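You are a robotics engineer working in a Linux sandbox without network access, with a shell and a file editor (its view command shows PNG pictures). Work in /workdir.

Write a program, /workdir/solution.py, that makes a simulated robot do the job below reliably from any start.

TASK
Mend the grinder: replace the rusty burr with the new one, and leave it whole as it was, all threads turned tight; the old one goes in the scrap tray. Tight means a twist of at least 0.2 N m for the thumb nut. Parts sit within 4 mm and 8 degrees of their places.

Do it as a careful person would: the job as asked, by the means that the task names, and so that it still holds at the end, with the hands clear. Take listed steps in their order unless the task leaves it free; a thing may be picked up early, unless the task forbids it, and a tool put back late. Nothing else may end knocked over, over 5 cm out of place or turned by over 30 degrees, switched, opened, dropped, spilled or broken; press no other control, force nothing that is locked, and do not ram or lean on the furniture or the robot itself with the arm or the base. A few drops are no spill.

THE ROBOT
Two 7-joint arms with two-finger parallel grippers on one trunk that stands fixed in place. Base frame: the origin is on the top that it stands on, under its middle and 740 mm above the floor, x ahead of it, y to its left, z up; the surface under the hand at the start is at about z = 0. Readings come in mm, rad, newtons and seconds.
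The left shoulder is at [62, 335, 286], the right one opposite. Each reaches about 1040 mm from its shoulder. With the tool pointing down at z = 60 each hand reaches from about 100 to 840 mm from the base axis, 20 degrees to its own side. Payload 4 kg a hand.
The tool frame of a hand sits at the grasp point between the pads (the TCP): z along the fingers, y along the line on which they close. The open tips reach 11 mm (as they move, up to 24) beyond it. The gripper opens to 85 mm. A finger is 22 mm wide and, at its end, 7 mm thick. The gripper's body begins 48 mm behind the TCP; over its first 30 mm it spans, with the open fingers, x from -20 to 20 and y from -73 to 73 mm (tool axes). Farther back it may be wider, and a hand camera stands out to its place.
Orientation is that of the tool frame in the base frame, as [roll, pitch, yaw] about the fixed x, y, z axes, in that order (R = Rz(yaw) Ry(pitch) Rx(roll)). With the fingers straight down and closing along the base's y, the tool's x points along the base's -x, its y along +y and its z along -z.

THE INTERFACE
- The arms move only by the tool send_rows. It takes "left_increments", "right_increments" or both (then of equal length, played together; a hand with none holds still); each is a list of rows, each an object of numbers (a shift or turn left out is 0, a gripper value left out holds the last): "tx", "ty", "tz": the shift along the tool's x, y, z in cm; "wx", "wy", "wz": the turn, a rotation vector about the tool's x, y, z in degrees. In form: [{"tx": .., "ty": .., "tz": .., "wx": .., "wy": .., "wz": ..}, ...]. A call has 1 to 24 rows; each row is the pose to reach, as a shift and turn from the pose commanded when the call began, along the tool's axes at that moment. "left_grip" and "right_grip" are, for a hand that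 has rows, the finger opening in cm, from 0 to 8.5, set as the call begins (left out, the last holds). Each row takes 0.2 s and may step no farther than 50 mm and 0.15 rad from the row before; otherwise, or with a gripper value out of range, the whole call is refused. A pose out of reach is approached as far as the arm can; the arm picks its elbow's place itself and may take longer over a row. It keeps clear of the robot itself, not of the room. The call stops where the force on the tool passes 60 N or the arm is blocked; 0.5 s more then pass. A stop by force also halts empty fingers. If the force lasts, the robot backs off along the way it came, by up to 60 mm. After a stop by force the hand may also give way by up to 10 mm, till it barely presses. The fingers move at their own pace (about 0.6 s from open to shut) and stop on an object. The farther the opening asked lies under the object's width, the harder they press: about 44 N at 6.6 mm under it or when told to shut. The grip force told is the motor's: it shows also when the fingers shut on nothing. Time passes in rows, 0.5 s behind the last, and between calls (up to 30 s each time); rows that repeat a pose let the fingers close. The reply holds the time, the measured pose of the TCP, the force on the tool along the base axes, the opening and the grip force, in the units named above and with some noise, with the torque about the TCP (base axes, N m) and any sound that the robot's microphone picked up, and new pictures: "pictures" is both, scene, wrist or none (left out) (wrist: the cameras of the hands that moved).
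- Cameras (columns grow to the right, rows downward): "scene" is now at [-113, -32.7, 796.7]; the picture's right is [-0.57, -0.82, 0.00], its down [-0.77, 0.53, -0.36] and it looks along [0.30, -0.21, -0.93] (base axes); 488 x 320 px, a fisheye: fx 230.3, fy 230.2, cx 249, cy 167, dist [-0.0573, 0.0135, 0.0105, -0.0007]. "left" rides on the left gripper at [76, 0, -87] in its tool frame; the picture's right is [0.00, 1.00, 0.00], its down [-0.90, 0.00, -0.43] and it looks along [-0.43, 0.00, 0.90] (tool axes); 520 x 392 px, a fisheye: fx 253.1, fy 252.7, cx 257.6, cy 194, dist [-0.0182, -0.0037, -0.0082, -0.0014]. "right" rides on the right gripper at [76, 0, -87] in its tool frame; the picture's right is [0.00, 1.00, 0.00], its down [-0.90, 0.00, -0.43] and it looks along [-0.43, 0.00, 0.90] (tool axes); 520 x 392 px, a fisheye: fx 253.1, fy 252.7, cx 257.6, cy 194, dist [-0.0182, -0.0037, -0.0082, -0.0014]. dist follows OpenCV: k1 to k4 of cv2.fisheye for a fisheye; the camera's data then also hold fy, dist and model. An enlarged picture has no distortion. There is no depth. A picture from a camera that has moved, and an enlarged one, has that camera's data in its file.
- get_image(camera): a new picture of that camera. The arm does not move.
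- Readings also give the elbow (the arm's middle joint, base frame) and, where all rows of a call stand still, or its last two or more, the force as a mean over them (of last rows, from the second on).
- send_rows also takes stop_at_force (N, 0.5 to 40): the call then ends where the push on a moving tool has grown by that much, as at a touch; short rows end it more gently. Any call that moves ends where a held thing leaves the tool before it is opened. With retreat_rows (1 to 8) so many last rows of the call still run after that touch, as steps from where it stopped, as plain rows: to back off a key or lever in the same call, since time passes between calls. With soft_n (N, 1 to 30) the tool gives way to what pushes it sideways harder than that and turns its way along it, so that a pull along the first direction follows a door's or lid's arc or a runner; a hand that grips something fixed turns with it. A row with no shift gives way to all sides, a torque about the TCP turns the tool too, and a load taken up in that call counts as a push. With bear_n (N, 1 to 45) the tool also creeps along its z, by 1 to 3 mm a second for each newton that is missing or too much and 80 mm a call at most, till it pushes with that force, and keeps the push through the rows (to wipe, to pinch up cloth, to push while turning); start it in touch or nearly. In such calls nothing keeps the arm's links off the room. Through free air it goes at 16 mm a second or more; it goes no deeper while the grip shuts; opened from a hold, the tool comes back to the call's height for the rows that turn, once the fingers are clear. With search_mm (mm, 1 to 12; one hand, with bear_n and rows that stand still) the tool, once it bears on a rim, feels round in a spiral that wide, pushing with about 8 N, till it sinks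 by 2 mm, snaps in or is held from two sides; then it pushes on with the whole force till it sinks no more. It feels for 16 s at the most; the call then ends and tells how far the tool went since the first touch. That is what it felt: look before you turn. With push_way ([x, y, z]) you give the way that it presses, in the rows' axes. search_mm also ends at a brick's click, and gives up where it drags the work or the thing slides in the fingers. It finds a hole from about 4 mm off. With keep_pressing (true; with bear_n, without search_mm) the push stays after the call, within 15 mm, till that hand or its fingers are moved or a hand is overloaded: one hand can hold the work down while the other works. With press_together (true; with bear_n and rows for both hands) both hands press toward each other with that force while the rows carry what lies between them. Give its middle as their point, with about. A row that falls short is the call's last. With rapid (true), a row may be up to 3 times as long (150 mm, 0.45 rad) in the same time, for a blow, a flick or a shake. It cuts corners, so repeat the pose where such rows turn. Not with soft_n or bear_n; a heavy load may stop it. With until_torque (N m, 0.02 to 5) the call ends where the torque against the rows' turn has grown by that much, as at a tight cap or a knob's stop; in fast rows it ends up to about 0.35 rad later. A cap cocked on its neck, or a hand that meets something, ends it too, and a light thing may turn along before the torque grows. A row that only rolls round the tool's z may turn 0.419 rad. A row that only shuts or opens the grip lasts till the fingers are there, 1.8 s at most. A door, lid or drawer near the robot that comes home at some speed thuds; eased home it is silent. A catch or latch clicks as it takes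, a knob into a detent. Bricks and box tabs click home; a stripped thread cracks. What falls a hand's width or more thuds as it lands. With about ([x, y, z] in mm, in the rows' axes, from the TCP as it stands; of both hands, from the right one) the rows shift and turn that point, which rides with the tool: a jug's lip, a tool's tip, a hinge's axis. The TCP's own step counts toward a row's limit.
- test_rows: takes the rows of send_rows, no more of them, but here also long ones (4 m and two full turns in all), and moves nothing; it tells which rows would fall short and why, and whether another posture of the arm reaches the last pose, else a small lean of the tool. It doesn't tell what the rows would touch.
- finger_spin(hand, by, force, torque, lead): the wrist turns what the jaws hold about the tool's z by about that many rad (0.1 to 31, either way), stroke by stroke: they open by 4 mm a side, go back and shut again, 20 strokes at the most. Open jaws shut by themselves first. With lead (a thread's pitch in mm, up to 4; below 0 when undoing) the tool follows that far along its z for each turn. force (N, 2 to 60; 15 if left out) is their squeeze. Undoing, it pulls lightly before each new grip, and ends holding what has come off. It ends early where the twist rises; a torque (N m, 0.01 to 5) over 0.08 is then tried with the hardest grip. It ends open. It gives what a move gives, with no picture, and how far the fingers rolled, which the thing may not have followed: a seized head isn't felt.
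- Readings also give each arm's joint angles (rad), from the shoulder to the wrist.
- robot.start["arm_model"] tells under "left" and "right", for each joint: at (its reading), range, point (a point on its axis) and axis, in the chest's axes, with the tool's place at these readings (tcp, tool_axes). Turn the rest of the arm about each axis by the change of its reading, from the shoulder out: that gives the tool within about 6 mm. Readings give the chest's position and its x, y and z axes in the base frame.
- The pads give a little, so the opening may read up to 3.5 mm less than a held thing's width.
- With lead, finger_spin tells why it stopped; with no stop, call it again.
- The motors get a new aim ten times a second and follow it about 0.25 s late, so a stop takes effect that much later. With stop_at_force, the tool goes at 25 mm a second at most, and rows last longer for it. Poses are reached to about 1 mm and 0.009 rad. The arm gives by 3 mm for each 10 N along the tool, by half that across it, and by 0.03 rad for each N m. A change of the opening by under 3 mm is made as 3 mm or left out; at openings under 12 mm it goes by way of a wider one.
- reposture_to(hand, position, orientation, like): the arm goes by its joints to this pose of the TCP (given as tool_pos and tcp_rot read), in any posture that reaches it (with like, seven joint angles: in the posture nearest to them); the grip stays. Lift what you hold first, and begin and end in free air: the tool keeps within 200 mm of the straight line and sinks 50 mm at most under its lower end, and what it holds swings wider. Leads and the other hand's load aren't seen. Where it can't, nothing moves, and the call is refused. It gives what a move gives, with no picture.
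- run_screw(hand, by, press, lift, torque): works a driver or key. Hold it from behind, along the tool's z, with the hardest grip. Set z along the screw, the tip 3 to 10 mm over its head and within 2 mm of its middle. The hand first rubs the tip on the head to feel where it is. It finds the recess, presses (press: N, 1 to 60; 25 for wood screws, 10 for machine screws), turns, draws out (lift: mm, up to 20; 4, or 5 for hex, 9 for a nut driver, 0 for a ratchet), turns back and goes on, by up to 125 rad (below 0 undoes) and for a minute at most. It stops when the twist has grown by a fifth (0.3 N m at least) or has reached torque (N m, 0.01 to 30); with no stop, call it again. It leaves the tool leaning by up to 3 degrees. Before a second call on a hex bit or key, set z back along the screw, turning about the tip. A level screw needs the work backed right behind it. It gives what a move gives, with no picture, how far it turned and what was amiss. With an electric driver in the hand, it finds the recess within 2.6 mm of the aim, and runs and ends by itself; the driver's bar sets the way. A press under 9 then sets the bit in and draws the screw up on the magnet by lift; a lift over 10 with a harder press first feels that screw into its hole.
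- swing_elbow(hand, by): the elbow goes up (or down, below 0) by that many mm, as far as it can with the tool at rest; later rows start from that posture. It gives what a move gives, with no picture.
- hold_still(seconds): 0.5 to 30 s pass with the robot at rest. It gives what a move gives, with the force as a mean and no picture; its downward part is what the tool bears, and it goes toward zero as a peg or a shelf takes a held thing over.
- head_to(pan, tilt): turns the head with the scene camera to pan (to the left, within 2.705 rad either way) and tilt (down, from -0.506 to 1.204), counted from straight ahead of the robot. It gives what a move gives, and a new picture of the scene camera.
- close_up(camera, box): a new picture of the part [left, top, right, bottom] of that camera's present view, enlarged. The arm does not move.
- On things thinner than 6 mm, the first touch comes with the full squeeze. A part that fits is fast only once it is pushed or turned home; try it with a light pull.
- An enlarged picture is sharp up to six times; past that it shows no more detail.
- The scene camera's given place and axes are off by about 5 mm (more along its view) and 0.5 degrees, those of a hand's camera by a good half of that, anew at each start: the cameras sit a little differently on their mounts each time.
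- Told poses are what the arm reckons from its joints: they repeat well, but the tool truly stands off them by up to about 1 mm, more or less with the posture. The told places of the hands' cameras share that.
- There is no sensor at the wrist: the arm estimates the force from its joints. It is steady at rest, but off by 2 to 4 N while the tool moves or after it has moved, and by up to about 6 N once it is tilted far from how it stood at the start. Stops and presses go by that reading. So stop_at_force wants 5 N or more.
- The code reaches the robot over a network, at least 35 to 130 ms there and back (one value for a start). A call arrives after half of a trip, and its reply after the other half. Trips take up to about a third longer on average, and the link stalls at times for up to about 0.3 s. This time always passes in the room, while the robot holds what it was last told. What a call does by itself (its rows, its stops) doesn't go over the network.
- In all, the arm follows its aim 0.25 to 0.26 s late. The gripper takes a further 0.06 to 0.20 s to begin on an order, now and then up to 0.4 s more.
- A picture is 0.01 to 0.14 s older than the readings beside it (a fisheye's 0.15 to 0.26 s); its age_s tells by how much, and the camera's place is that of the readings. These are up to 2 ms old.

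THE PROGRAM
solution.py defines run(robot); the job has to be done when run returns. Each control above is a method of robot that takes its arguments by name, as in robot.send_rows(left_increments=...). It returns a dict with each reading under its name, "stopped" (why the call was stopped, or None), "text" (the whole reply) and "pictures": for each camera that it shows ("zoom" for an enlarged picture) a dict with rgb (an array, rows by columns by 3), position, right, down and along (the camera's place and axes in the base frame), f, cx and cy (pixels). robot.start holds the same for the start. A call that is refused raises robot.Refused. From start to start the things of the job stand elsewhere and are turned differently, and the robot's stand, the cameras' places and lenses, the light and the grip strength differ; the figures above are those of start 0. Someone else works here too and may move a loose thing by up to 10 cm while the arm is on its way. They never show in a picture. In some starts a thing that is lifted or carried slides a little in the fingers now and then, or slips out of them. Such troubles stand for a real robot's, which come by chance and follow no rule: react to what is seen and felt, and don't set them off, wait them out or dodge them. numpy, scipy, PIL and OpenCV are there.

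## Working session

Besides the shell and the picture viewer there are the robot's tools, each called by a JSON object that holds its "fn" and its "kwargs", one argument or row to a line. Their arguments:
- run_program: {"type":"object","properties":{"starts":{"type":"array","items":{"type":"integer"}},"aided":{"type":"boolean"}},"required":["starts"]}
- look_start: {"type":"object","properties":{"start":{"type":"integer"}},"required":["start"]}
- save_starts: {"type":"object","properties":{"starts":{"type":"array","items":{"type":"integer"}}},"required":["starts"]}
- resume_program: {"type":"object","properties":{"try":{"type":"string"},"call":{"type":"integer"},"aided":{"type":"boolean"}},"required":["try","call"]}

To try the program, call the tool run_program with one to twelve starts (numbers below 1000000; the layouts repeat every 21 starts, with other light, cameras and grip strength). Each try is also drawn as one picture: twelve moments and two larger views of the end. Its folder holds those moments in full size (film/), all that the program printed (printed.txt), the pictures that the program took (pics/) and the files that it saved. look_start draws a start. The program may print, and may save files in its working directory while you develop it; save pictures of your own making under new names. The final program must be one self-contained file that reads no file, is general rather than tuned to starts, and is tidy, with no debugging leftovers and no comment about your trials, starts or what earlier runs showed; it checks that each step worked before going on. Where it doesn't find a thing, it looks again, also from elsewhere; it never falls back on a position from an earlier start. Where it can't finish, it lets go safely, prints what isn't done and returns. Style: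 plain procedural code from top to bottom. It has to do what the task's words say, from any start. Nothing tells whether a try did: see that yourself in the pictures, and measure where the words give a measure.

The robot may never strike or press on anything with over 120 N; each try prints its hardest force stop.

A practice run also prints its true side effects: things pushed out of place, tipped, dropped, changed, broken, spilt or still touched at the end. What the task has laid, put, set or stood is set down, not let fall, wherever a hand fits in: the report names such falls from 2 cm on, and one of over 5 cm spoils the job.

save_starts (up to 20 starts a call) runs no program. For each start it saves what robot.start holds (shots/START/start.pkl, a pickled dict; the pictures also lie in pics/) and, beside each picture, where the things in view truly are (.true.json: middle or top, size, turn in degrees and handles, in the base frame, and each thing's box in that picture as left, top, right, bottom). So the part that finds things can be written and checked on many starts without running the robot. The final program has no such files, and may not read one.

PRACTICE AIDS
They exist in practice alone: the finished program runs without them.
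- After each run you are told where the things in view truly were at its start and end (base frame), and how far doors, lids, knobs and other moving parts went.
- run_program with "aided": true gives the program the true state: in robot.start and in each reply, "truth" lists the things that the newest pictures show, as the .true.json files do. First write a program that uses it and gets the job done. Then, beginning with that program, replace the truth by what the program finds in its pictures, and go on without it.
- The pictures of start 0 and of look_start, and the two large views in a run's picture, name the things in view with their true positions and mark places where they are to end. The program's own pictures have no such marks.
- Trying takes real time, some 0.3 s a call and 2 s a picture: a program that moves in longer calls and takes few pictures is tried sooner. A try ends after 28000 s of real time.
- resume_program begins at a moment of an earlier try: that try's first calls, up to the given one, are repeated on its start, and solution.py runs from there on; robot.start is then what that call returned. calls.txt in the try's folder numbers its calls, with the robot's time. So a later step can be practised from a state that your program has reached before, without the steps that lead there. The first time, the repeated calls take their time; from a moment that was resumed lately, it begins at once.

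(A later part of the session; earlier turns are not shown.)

View /workdir/pics/all_scene0.png

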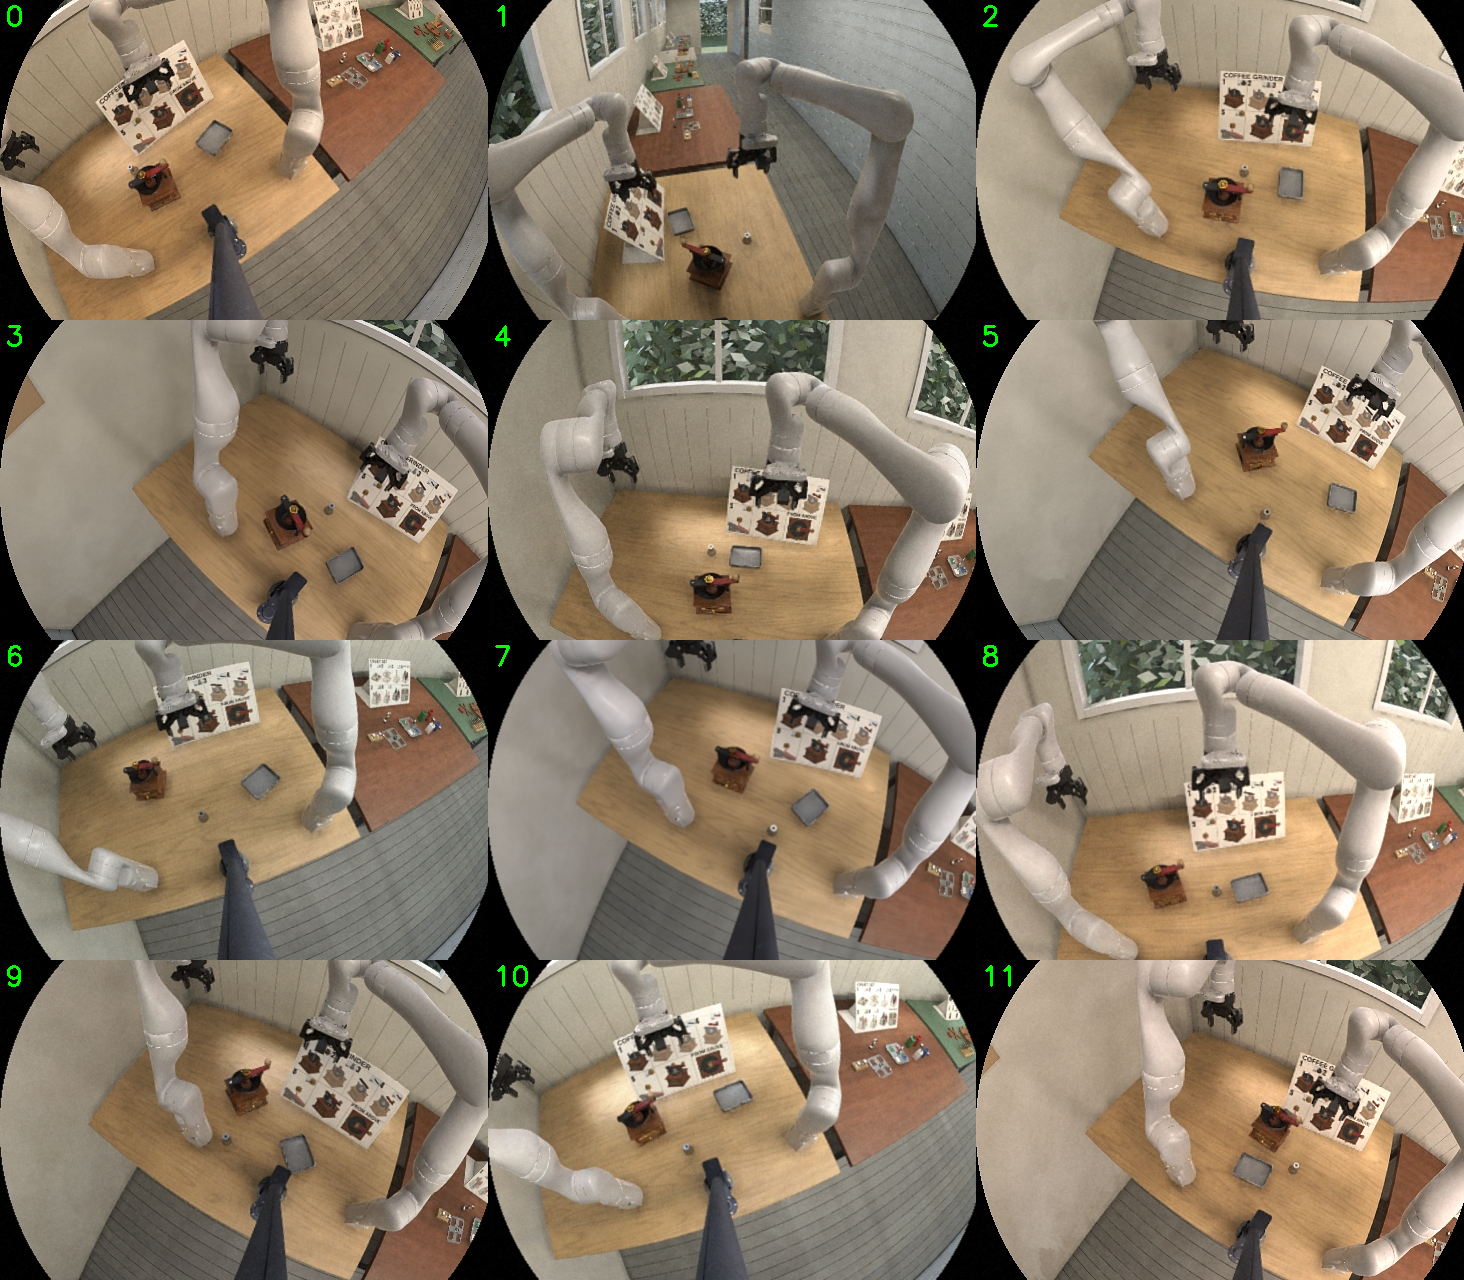

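View /workdir/pics/all_right0.png

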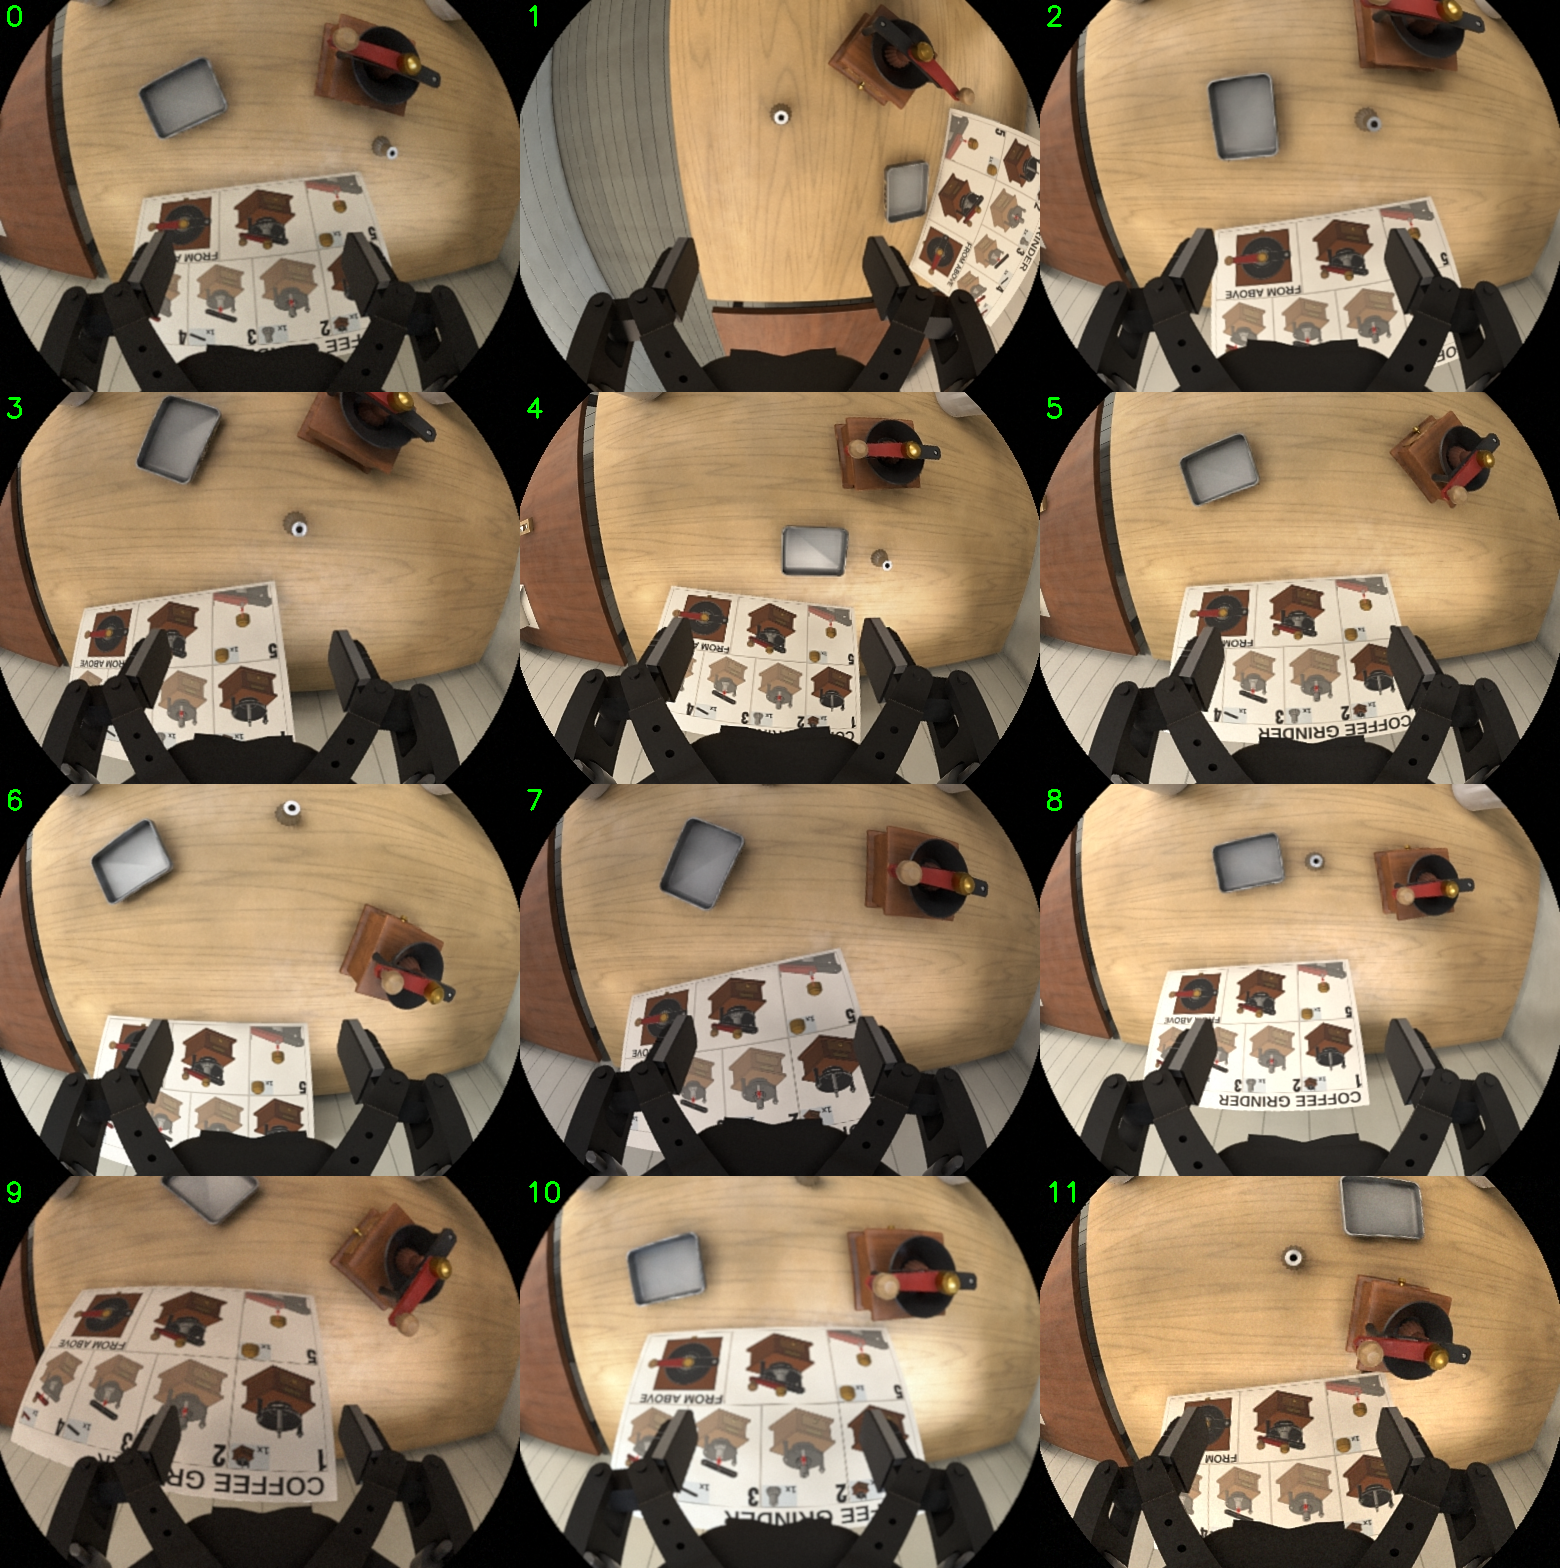

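```bash
mkdir -p /workdir/dev; cd /workdir; cat > dev/base.py <<'EOF'
import numpy as np, cv2, pickle
from scipy.spatial.transform import Rotation as Rot

def pose(r, h):
    return np.array(r[h+'_tool_pos'], float), Rot.from_euler('xyz', r[h+'_tcp_rot']).as_matrix()

def down(yaw):
    """tool straight down; its x axis points along yaw (deg)"""
    c, s = np.cos(np.radians(yaw)), np.sin(np.radians(yaw))
    x = np.array([c, s, 0]); z = np.array([0, 0, -1.0])
    return np.column_stack([x, np.cross(z, x), z])

class S: last = None

def go(robot, h, p, R, grip=None, step=40, astep=0.13, **kw):
    p0, R0 = pose(S.last, h)
    d = R0.T @ (np.array(p, float) - p0)
    w = Rot.from_matrix(R0.T @ R).as_rotvec()
    n = int(max(1, np.ceil(np.linalg.norm(d)/step), np.ceil(np.linalg.norm(w)/astep)))
    m = min(n, 24)
    rows = []
    for i in range(1, m+1):
        a = d*i/n/10; b = np.degrees(w*i/n)
        rows.append(dict(tx=a[0], ty=a[1], tz=a[2], wx=b[0], wy=b[1], wz=b[2]))
    k = {h+'_increments': rows}
    if grip is not None: k[h+'_grip'] = grip/10
    S.last = robot.send_rows(**k, **kw)
    if m < n and not S.last['stopped']: return go(robot, h, p, R, None, step, astep, **kw)
    return S.last

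def proj(pic, P):
    P = np.atleast_2d(P) - pic['position']
    x, y, z = P @ pic['right'], P @ pic['down'], P @ pic['along']
    if pic.get('model') == 'fisheye':
        r = np.hypot(x, y) + 1e-9; t = np.arctan2(r, z); k = pic['dist']
        td = t*(1+k[0]*t**2+k[1]*t**4+k[2]*t**6+k[3]*t**8)
        return np.column_stack([pic['cx']+pic['f']*td*x/r, pic['cy']+pic['fy']*td*y/r])
    return np.column_stack([pic['cx']+pic['f']*x/z, pic['cy']+pic.get('fy', pic['f'])*y/z])

def zoom(robot, cam, P, rad):
    pic = robot.get_image(camera=cam)['pictures'][cam]
    u, v = proj(pic, P)[0]
    r = rad*pic['f']/np.linalg.norm(np.array(P)-pic['position'])
    H, W = pic['rgb'].shape[:2]
    box = [int(max(0,u-r*1.3)), int(max(0,v-r)), int(min(W,u+r*1.3)), int(min(H,v+r))]
    return robot.close_up(camera=cam, box=box)

def things(r):
    t = r['truth']
    if isinstance(t, dict): t = t['things']
    return {x['name']: x for x in t}
EOF
cat dev/base.py > solution.py; cat >> solution.py <<'EOF'
def run(robot):
    S.last = robot.start
    print(robot.start['truth'])
    print([m for m in dir(robot) if not m.startswith('__')])
    r = go(robot, 'right', [300, -250, 400], down(180))
    print(r['text'])
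    r = robot.head_to(pan=0, tilt=0.9)
    print(r['text'])
    r = zoom(robot, 'scene', [572,-44,133], 200)
    print(r['text'], {k:v for k,v in r['pictures']['zoom'].items() if k!='rgb'}, r['pictures']['zoom']['rgb'].shape)
    # camera looking down at the grinder
    r = go(robot, 'left', [300, 124, 280], down(180))
    print(r['text'])
    zoom(robot, 'left', [260,124,150], 90)
    r = go(robot, 'left', [420, 124, 260], down(180)@Rot.from_euler('y', 30, degrees=True).as_matrix())
    print(r['text'])
    zoom(robot, 'left', [260,124,150], 90)
    zoom(robot, 'left', [398,189,24], 50)
    r = go(robot, 'left', [479, 457, 363], down(180))
    r = go(robot, 'right', [420, -40, 330], down(180)@Rot.from_euler('y', -50, degrees=True).as_matrix())
    zoom(robot, 'right', [572,-44,133], 200)
EOF
```

```text
(no output)
```

{"fn": "run_program", "kwargs": {
  "starts": [0],
  "aided": true
}}

```text
start 0: the program ran to its end; ended at 15 s after 16 calls; force stops 0; side effects: none; picture: runs/003_start0/film.png
truly, at the start (base frame, mm): coffee grinder middle [257.0, 125.0, 88.0], turned -97.0 degrees; new burr middle [398.0, 189.0, 24.0], turned 90.0 degrees; bridge bar middle [260.0, 124.0, 148.0], turned -97.0 degrees; grinder crank middle [255.0, 83.0, 174.0], turned -97.0 degrees; thumb nut middle [260.0, 124.0, 173.0], turned -97.0 degrees; rusty burr middle [260.0, 124.0, 118.0], turned -97.0 degrees; scrap top [319.0, -162.0, 4.0], turned -68.0 degrees; leaflet middle [572.0, -44.0, 133.0], turned -82.0 degrees; scrap tray middle [319.0, -162.0, 13.0], turned -68.0 degrees
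truly, at the end (base frame, mm): coffee grinder middle [257.0, 125.0, 88.0], turned -97.0 degrees; new burr middle [398.0, 189.0, 24.0], turned 90.0 degrees; bridge bar middle [260.0, 124.0, 148.0], turned -97.0 degrees; grinder crank middle [255.0, 83.0, 174.0], turned -97.0 degrees; thumb nut middle [260.0, 124.0, 173.0], turned -97.0 degrees; rusty burr middle [260.0, 124.0, 118.0], turned -97.0 degrees; scrap top [319.0, -162.0, 4.0], turned -68.0 degrees; leaflet middle [572.0, -44.0, 133.0], turned -82.0 degrees; scrap tray middle [319.0, -162.0, 13.0], turned -68.0 degrees
 -0.04, -0.01]
left_gripper_width: 85.1
left_grasp_force: 0.1
left_joint angles: [0.414, 0.431, 1.14, 1.347, -0.391, 1.6, -2.464]
left_elbow: [230.0, 264.9, 666.0]
right_tool_pos: [299.8, -249.9, 400.3]
right_tcp_rot: [-3.141, 0.0, -3.141]
right_contact_force: [0.5, 0.7, 0.3]
right_moment: [-0.2, 0.03, -0.11]
right_gripper_width: 85.1
right_grasp_force: 0.2
right_joint angles: [0.312, -0.147, -0.003, 1.693, 0.0, 1.595, 2.827]
right_elbow: [2.8, -353.9, 702.2]
chest position: [0.1, 0.0, 285.8]
chest axes: [[1.0, 0.0, 0.0], [0.0, 1.0, 0.0], [0.0, 0.0, 1.0]]
head pan, tilt: [-0.002, 0.901]
3.61 times; it has an f, cx and cy of its own {'position': array([-8.230e+01, -1.000e-01,  8.171e+02]), 'right': array([-0.0015, -1.    ,  0.    ]), 'down': array([-0.7832,  0.0011, -0.6218]), 'along': array([ 0.6218, -0.0009, -0.7832]), 'f': 830.8, 'cx': 202.7, 'cy': 329.5, 'age_s': 0.165} (488, 488, 3)
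clock: 6.6
left_tool_pos: [300.3, 124.3, 279.9]
left_tcp_rot: [3.137, 0.007, 3.14]
left_contact_force: [1.2, 0.9, -2.5]
left_moment: [-0.16, 0.1, -0.04]
left_gripper_width: 85.1
left_grasp_force: 0.1
left_joint angles: [1.838, 0.773, 2.011, 1.922, -0.682, 1.597, -2.852]
left_elbow: [-5.0, 38.8, 583.0]
right_tool_pos: [299.9, -250.0, 400.2]
right_tcp_rot: [-3.141, 0.0, -3.141]
right_contact_force: [0.4, 0.7, 0.2]
right_moment: [-0.19, 0.01, -0.12]
right_gripper_width: 85.1
right_grasp_force: 0.1
right_joint angles: [0.312, -0.147, -0.003, 1.693, 0.0, 1.595, 2.827]
right_elbow: [2.8, -353.9, 702.2]
left joints allow a turn about the tool's z of: [6.283, -0.524]
chest position: [0.1, 0.0, 285.8]
chest axes: [[1.0, 0.0, 0.0], [0.0, 1.0, 0.0], [0.0, 0.0, 1.0]]
head pan, tilt: [-0.002, 0.901]
clock: 8.4
left_tool_pos: [419.7, 124.6, 258.7]
left_tcp_rot: [-3.138, -0.531, 3.136]
left_contact_force: [-0.5, -1.4, -1.2]
left_moment: [0.18, -0.11, -0.12]
left_gripper_width: 85.1
left_grasp_force: 0.1
left_joint angles: [0.927, 0.899, 1.244, 1.25, -0.728, 2.051, -2.92]
left_elbow: [268.0, 69.1, 542.9]
right_tool_pos: [299.8, -250.0, 400.4]
right_tcp_rot: [-3.141, 0.001, -3.141]
right_contact_force: [0.4, 0.8, 0.5]
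right_moment: [-0.23, 0.03, -0.11]
right_gripper_width: 85.1
right_grasp_force: 0.0
right_joint angles: [0.312, -0.148, -0.003, 1.695, 0.0, 1.593, 2.827]
right_elbow: [2.8, -353.9, 702.2]
left joints allow a turn about the tool's z of: [6.283, 0.0]
chest position: [0.1, 0.0, 285.8]
chest axes: [[1.0, 0.0, 0.0], [0.0, 1.0, 0.0], [0.0, 0.0, 1.0]]
head pan, tilt: [-0.002, 0.901]
```

```bash
cd /workdir/runs/003_start0; ls . pics film; cat calls.txt; head -c 2500 printed.txt
```

```text
.:
calls.txt
film
film.png
pics
printed.txt
solution.py

film:
00_0s.png
01_0s.png
02_3s.png
03_3s.png
04_4s.png
05_4s.png
06_9s.png
07_9s.png
08_15s.png
09_15s.png
10_15s.png
11_15s.png

pics:
000_left.json
000_left.png
000_right.json
000_right.png
000_scene.json
000_scene.png
002_scene.json
002_scene.png
003_scene.json
003_scene.png
004_zoom.json
004_zoom.png
006_left.json
006_left.png
007_zoom.json
007_zoom.png
009_left.json
009_left.png
011_zoom.json
011_zoom.png
012_left.json
012_left.png
013_zoom.json
013_zoom.png
017_right.json
017_right.png
018_zoom.json
018_zoom.png
1 1.9 s send_rows
2 3.4 s head_to
3 3.5 s get_image
4 3.6 s close_up
5 6.6 s send_rows
6 6.7 s get_image
7 6.8 s close_up
8 8.4 s send_rows
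9 8.5 s get_image
10 8.7 s close_up
11 8.7 s get_image
12 8.8 s close_up
13 12.0 s send_rows
14 14.6 s send_rows
15 14.7 s get_image
16 14.8 s close_up
[{'name': 'coffee grinder', 'centre': [257.0, 125.0, 88.0], 'size': [130.0, 137.0, 176.0], 'yaw': -97.0, 'tilt': 0, 'foot_top_z': [0.0, 176.0]}, {'name': 'new burr', 'centre': [398.0, 189.0, 24.0], 'size': [40.0, 40.0, 48.0], 'yaw': 90.0, 'tilt': 0, 'foot_top_z': [0.0, 48.0]}, {'name': 'bridge bar', 'centre': [260.0, 124.0, 148.0], 'size': [132.0, 22.0, 10.0], 'yaw': -97.0, 'tilt': 0, 'foot_top_z': [143.0, 153.0]}, {'name': 'grinder crank', 'centre': [255.0, 83.0, 174.0], 'size': [106.0, 24.0, 41.0], 'yaw': -97.0, 'tilt': 0, 'foot_top_z': [153.0, 194.0]}, {'name': 'thumb nut', 'centre': [260.0, 124.0, 173.0], 'size': [26.0, 26.0, 23.0], 'yaw': -97.0, 'tilt': 0, 'foot_top_z': [162.0, 185.0]}, {'name': 'rusty burr', 'centre': [260.0, 124.0, 118.0], 'size': [40.0, 40.0, 48.0], 'yaw': -97.0, 'tilt': 0, 'foot_top_z': [94.0, 142.0]}, {'name': 'scrap', 'top': [319.0, -162.0, 4.0], 'size': [124.0, 94.0], 'yaw': -68.0}, {'name': 'leaflet', 'centre': [572.0, -44.0, 133.0], 'size': [420.0, 193.0, 265.0], 'yaw': -82.0, 'tilt': 0, 'foot_top_z': [0.0, 265.0]}, {'name': 'scrap tray', 'centre': [319.0, -162.0, 13.0], 'size': [130.0, 100.0, 25.0], 'yaw': -68.0, 'tilt': 0, 'foot_top_z': [0.0, 25.0]}]
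['Refused', '_answer', '_n', 'start']
clock: 1.9
left_tool_pos: [479.0, 457.4, 363.1]
left_tcp_rot: [3.142, 0.0, -3.142]
left_contact_force: [-0.1, -0.6, 0.8]
left_moment: [0.06, -0.05, -0.01]
left_gripper_width: 85.1
left_grasp_force: 0.2
left_joint angles: [0.414, 0.433, 1.14, 1.347, -0.391, 1.6, -2.464]
left_elbow: [230.0, 265.0, 664.9]
right_tool_pos: [299.7, -250.1, 400.4]
right_tcp_rot: [3.14, 0.001, -3.141]
right_contact_force: [0.4, 0.7, 0.5]
right_moment: [-0.2, 0.02, -0.12]
right_gripper_width: 85.1
right_grasp_force: 0.1
right_joint angles: [0.311, -0.148, -0.002, 1.695, -0.002, 1.593, 2.829]
right_elbow: [2.1, -354.1, 702.1]
right joints allow a turn about the tool's z of: [6.109, -0.175]
chest position: [0.1, 0.0, 285.8]
chest axes: [[1.0, -0.0001, 0.0], [0.0001, 1.0, 0.0], [0.0, 0.0, 1.0]]
head pan, tilt: [-0.607, 1.201]
clock: 3.4
left_tool_pos: [479.0, 457.5, 363.1]
left_tcp_rot: [3.142, 0.002, -3.142]
left_contact_force: [0.0, -0.6, 0.7]
left_moment: [0.06, -0.04, -0.01]
left_gripper_width: 85.1
left_grasp_force: 0.1
left_joint angles: [0.414, 0.431, 1.14, 1.347, -0.391, 1.6, -2.464]
left_elbow: [230.0, 264.9, 666.0]
right_tool_pos: [299.8, -249.9, 400.3]
right_tcp_rot: [-3.141, 0.0, -3.141]
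right_contact_force: [0.5, 0.7, 0.3]
right_moment: [-0.2, 0.03, -0.11]
```

View /workdir/runs/003_start0/pics/004_zoom.png

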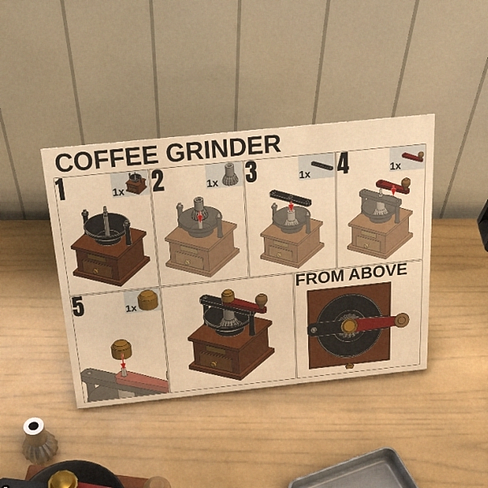

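View /workdir/runs/003_start0/pics/007_zoom.png

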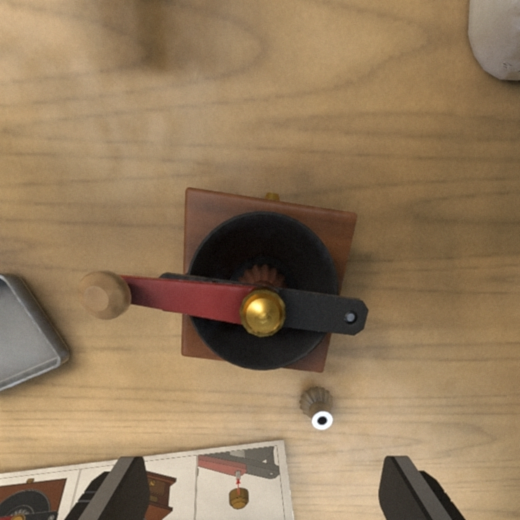

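View /workdir/runs/003_start0/pics/011_zoom.png

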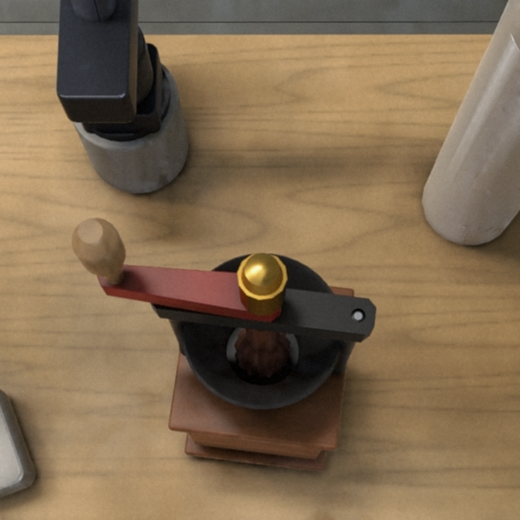

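View /workdir/runs/003_start0/pics/018_zoom.png

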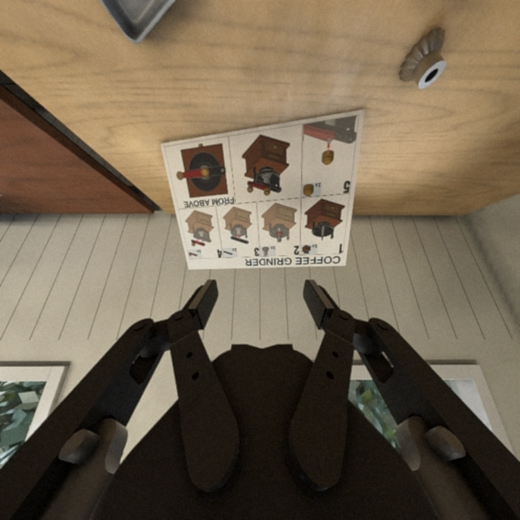

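View /workdir/runs/003_start0/film.png

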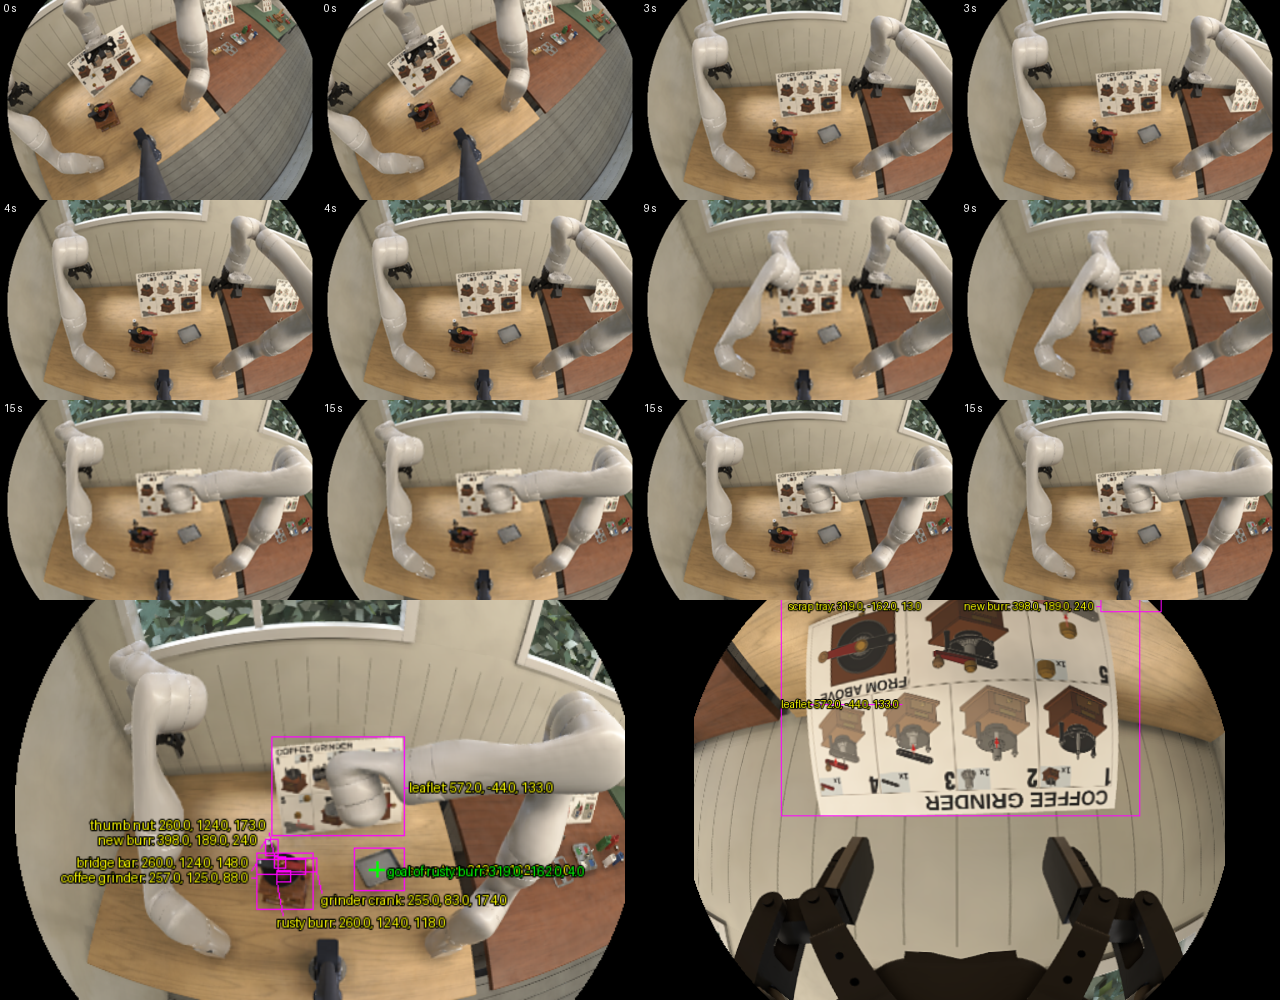

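```bash
cd /workdir; cat dev/base.py > solution.py; cat >> solution.py <<'EOF'
def run(robot):
    S.last = robot.start
    r = go(robot, 'right', [420, -40, 330], down(180)@Rot.from_euler('y', -50, degrees=True).as_matrix())
    for b in [[150,100,270,200],[250,100,370,200],[330,100,440,200],[330,10,430,100],[120,10,230,110],[220,10,330,110]]:
        robot.close_up(camera='right', box=b)
    r = go(robot, 'right', [300, -250, 400], down(180))
    # side views
    r = go(robot, 'left', [430, 124, 300], down(180))
    r = go(robot, 'left', [400, 124, 215], down(180)@Rot.from_euler('y', 45, degrees=True).as_matrix())
    print(r['text'])
    zoom(robot, 'left', [260,124,150], 70)
    zoom(robot, 'left', [260,124,165], 30)
    zoom(robot, 'left', [260,40,165], 30)
    r = go(robot, 'left', [420, 189, 120], down(180))
    zoom(robot, 'left', [398,189,24], 35)
    r = go(robot, 'left', [480, 189, 80], down(180)@Rot.from_euler('y', 30, degrees=True).as_matrix())
    zoom(robot, 'left', [398,189,24], 35)
    r = go(robot, 'left', [430, 189, 300], down(180))
EOF
```

```text
(no output)
```

{"fn": "run_program", "kwargs": {
  "starts": [0],
  "aided": true
}}

```text
start 0: the program ran to its end; ended at 17 s after 23 calls; force stops 0; side effects: none; picture: runs/004_start0/film.png
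truly, at the start (base frame, mm): coffee grinder middle [257.0, 125.0, 88.0], turned -97.0 degrees; new burr middle [398.0, 189.0, 24.0], turned 90.0 degrees; bridge bar middle [260.0, 124.0, 148.0], turned -97.0 degrees; grinder crank middle [255.0, 83.0, 174.0], turned -97.0 degrees; thumb nut middle [260.0, 124.0, 173.0], turned -97.0 degrees; rusty burr middle [260.0, 124.0, 118.0], turned -97.0 degrees; scrap top [319.0, -162.0, 4.0], turned -68.0 degrees; leaflet middle [572.0, -44.0, 133.0], turned -82.0 degrees; scrap tray middle [319.0, -162.0, 13.0], turned -68.0 degrees
truly, at the end (base frame, mm): coffee grinder middle [257.0, 125.0, 88.0], turned -97.0 degrees; new burr middle [398.0, 189.0, 24.0], turned 90.0 degrees; bridge bar middle [260.0, 124.0, 148.0], turned -97.0 degrees; grinder crank middle [255.0, 83.0, 174.0], turned -97.0 degrees; thumb nut middle [260.0, 124.0, 173.0], turned -97.0 degrees; rusty burr middle [260.0, 124.0, 118.0], turned -97.0 degrees; scrap top [319.0, -162.0, 4.0], turned -68.0 degrees; leaflet middle [584.0, -54.0, 133.0], turned -84.0 degrees; scrap tray middle [319.0, -162.0, 13.0], turned -68.0 degrees
clock: 10.2
left_tool_pos: [398.7, 124.9, 214.9]
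left_tcp_rot: [3.14, -0.785, 3.14]
left_contact_force: [2.3, -1.8, 0.5]
left_moment: [0.33, 0.05, -0.28]
left_gripper_width: 85.1
left_grasp_force: 0.0
left_joint angles: [0.733, 0.937, 0.831, 1.208, -0.611, 2.051, -3.058]
left_elbow: [318.9, 107.0, 530.9]
right_tool_pos: [300.2, -251.0, 398.7]
right_tcp_rot: [3.136, 0.002, -3.14]
right_contact_force: [-0.7, 1.4, 1.2]
right_moment: [-0.23, -0.05, -0.11]
right_gripper_width: 85.1
right_grasp_force: 0.0
right_joint angles: [1.031, -0.202, 0.56, 1.714, 0.103, 1.595, 2.665]
right_elbow: [24.1, -403.0, 699.1]
left joints allow a turn about the tool's z of: [6.283, 0.0]
chest position: [0.1, 0.0, 285.8]
chest axes: [[1.0, 0.0, 0.0], [0.0, 1.0, 0.0], [0.0, 0.0, 1.0]]
head pan, tilt: [-0.607, 1.201]
```

```bash
cd /workdir; cat > dev/mont.py <<'EOF'
import sys,cv2,numpy as np,glob,os
def mont(files,out,cols=3,w=520):
    ims=[]
    for f in files:
        im=cv2.imread(f) if isinstance(f,str) else f
        s=w/im.shape[1]
        im=cv2.resize(im,None,fx=s,fy=s,interpolation=cv2.INTER_CUBIC if s>1 else cv2.INTER_AREA)
        if isinstance(f,str): cv2.putText(im,'/'.join(f.split('/')[-3:]).replace('pics/',''),(5,18),0,0.5,(0,255,0),1)
        ims.append(im)
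    rows=[]
    for i in range(0,len(ims),cols):
        r=ims[i:i+cols]; h=max(x.shape[0] for x in r)
        row=np.zeros((h,cols*w,3),np.uint8)
        for k,x in enumerate(r): row[:x.shape[0],k*w:k*w+x.shape[1]]=x[:,:w]
        rows.append(row)
    cv2.imwrite(out,np.vstack(rows))
if __name__=='__main__':
    mont(sys.argv[4:],sys.argv[1],int(sys.argv[2]),int(sys.argv[3]))
EOF
ls runs/004_start0/pics/*zoom.png; F=(runs/004_start0/pics/*zoom.png); python3 dev/mont.py pics/a.png 3 520 ${F[@]:0:6};  python3 dev/mont.py pics/b.png 3 520 ${F[@]:6:6}
```

```text
runs/004_start0/pics/002_zoom.png
runs/004_start0/pics/003_zoom.png
runs/004_start0/pics/004_zoom.png
runs/004_start0/pics/005_zoom.png
runs/004_start0/pics/006_zoom.png
runs/004_start0/pics/007_zoom.png
runs/004_start0/pics/013_zoom.png
runs/004_start0/pics/015_zoom.png
runs/004_start0/pics/017_zoom.png
runs/004_start0/pics/021_zoom.png
runs/004_start0/pics/024_zoom.png
```

View /workdir/pics/a.png

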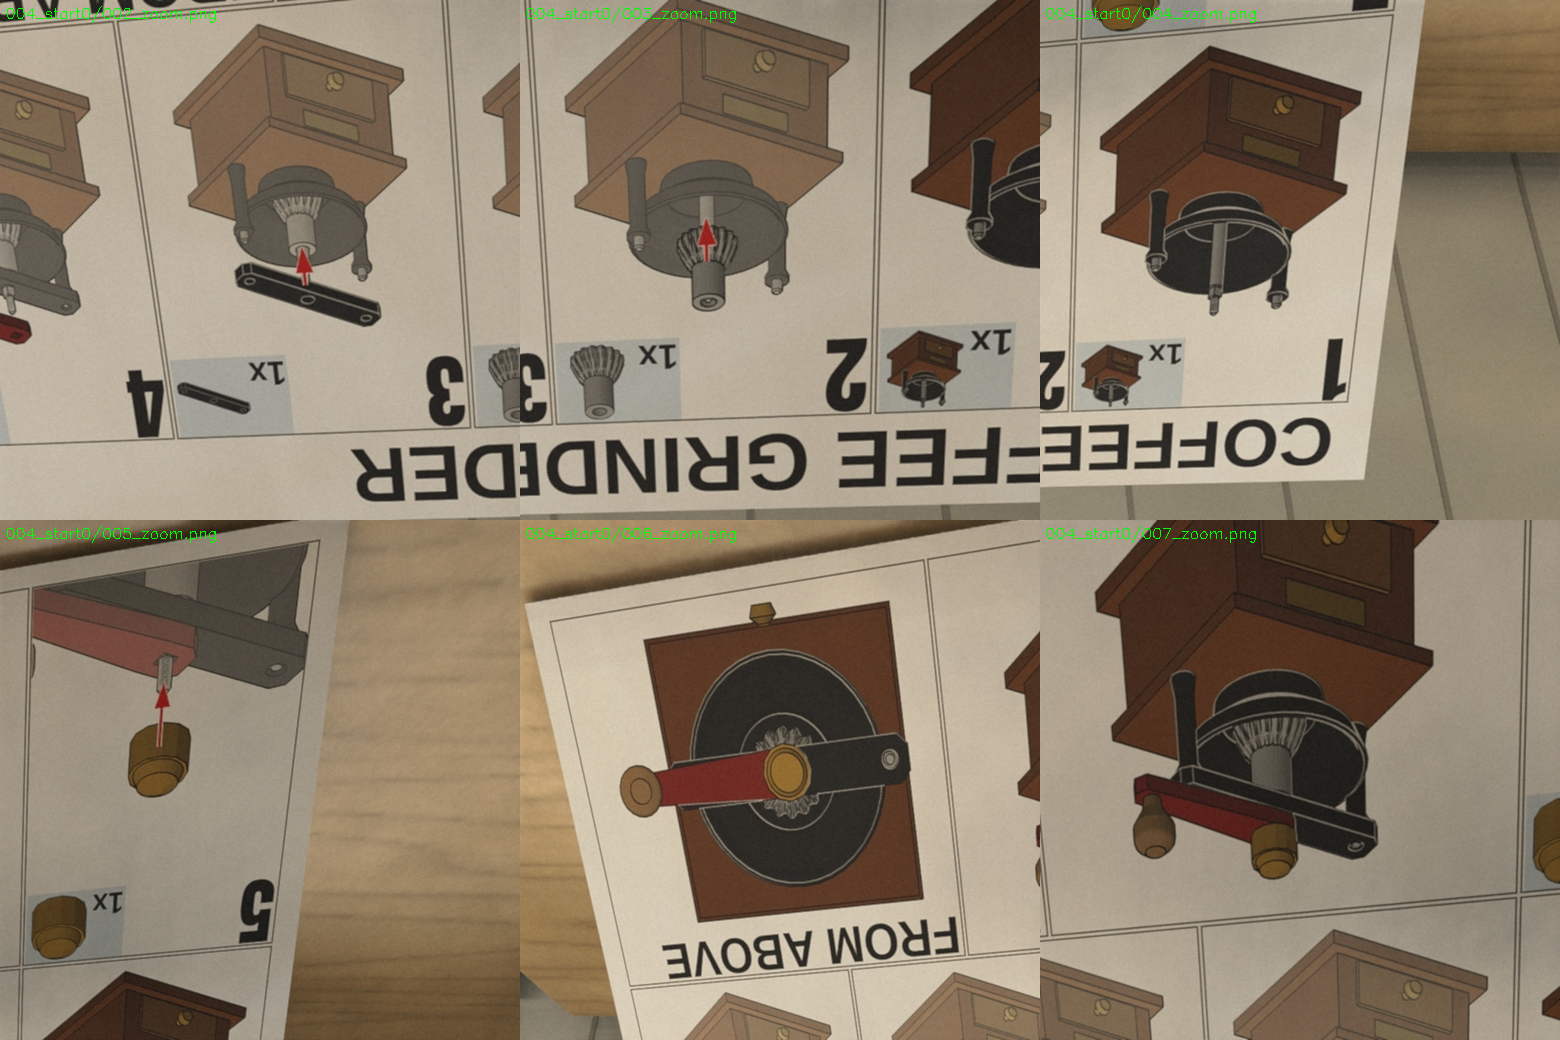

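View /workdir/pics/b.png

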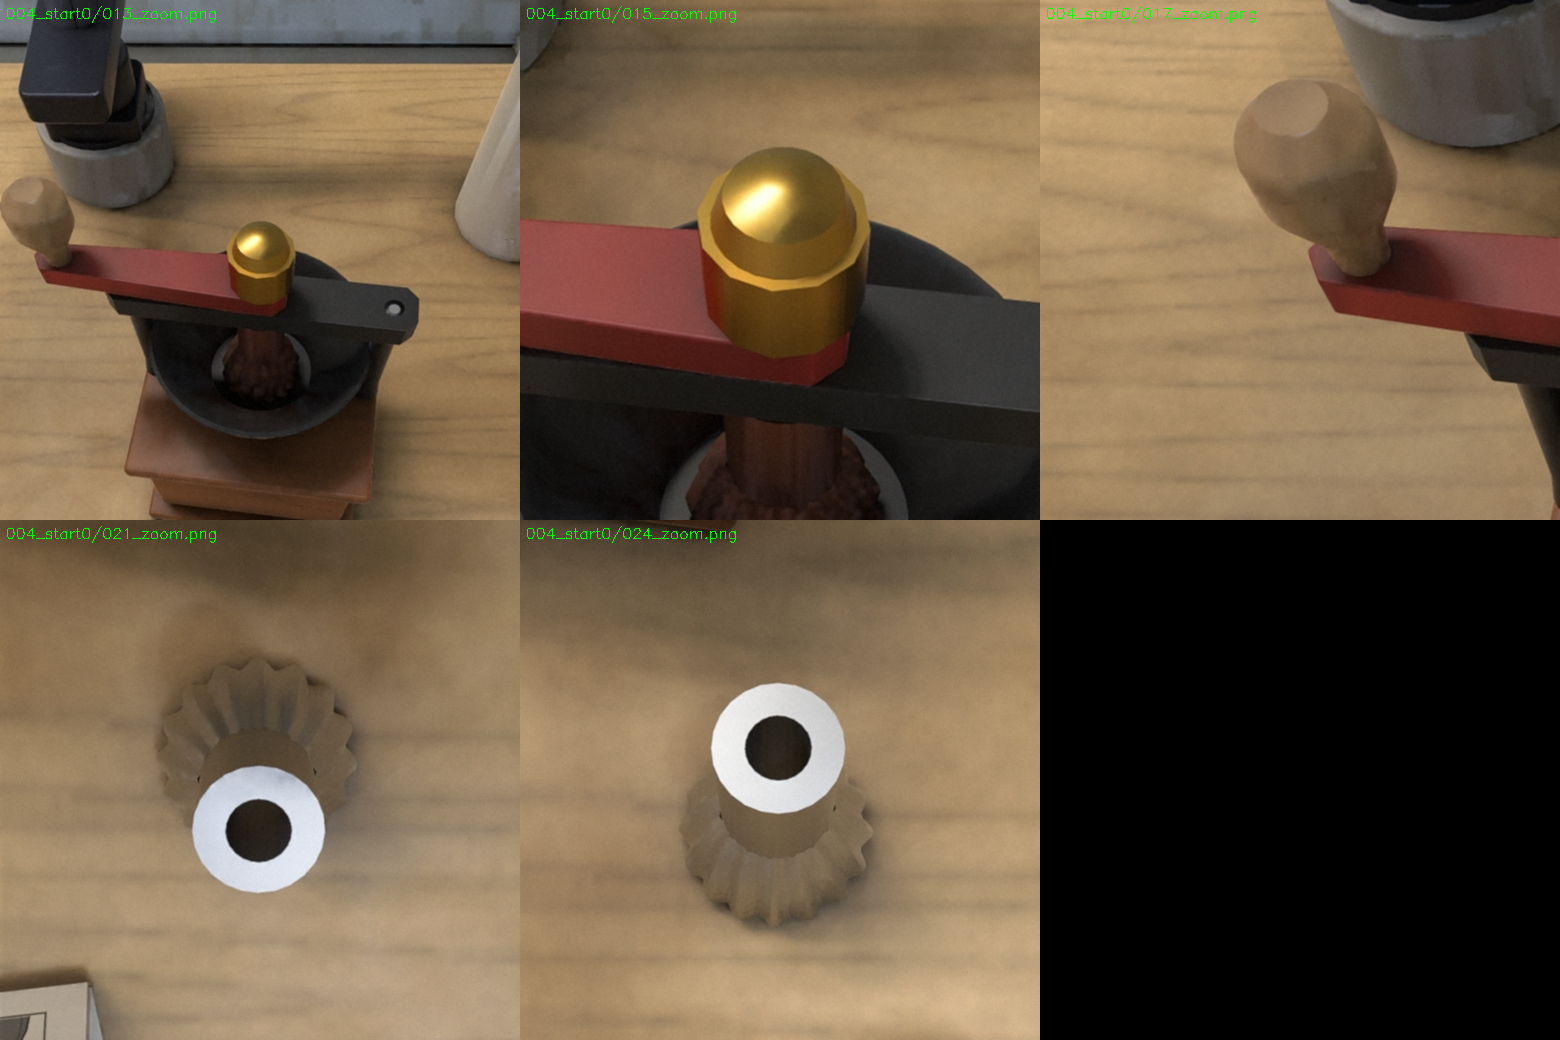

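```bash
cd /workdir; cat >> dev/base.py <<'EOF'

def brief(r, h, tag=''):
    p, R = pose(r, h)
    extra = [l for l in r['text'].split('\n') if not any(l.startswith(k) for k in ('clock','left_','right_','chest','head'))]
    print(f"{tag:12s} t={r['clock']:.1f} p={np.round(p,1)} yaw={np.degrees(np.arctan2(R[1,0],R[0,0])):.1f} z={np.round(R[:2,2],3)} F={r[h+'_contact_force']} M={r[h+'_moment']} w={r[h+'_gripper_width']} g={r[h+'_grasp_force']} j7={r[h+'_joint angles'][6]} stop={r['stopped']} | {extra}")

def still(robot, h, n=2, grip=None, **kw):
    k = {h+'_increments': [dict(tx=0)]*n}
    if grip is not None: k[h+'_grip'] = grip/10
    S.last = robot.send_rows(**k, **kw)
    return S.last

def fine(robot, h, p, R, **kw):
    go(robot, h, p, R, **kw); still(robot, h)
    for i in range(3):
        q, Q = pose(S.last, h)
        if np.linalg.norm(q-p) < 0.3 and Rot.from_matrix(Q.T@R).magnitude() < 0.003: break
        go(robot, h, p, R); still(robot, h)
    return S.last

def tell(robot, *names):
    T = things(robot.get_image(camera='scene'))
    for n in names:
        if n in T: print('     truth', n, T[n]['centre'], T[n]['yaw'], T[n]['tilt'], T[n]['foot_top_z'])
EOF
cat dev/base.py > solution.py; cat >> solution.py <<'EOF'
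def run(robot):
    S.last = robot.start
    h = 'left'
    T = things(robot.start)
    c = np.array(T['thumb nut']['centre'][:2]); yaw = T['bridge bar']['yaw']
    r = go(robot, 'right', [300, -300, 400], down(180))
    brief(go(robot, h, [*c, 330], down(120)), h, 'a')
    brief(fine(robot, h, [*c, 260], down(yaw+180), grip=45), h, 'above')
    zoom(robot, h, [*c,175], 40)
    brief(fine(robot, h, [*c, 189], down(yaw+180)), h, 'down')
    zoom(robot, h, [*c,175], 40)
    for i in range(6):
        S.last = r = robot.finger_spin(hand=h, by=-6.28, force=30, lead=-1.0)
        brief(r, h, 'spin')
        tell(robot, 'thumb nut', 'coffee grinder', 'grinder crank')
        zoom(robot, h, [*c,175], 40)
        if r[h+'_gripper_width'] < 28: break
    p, R = pose(S.last, h)
    brief(go(robot, h, p+[0,0,40], R), h, 'lift')
    zoom(robot, h, [*c,175], 40)
    tell(robot, 'thumb nut', 'coffee grinder', 'grinder crank')
EOF
```

```text
(no output)
```

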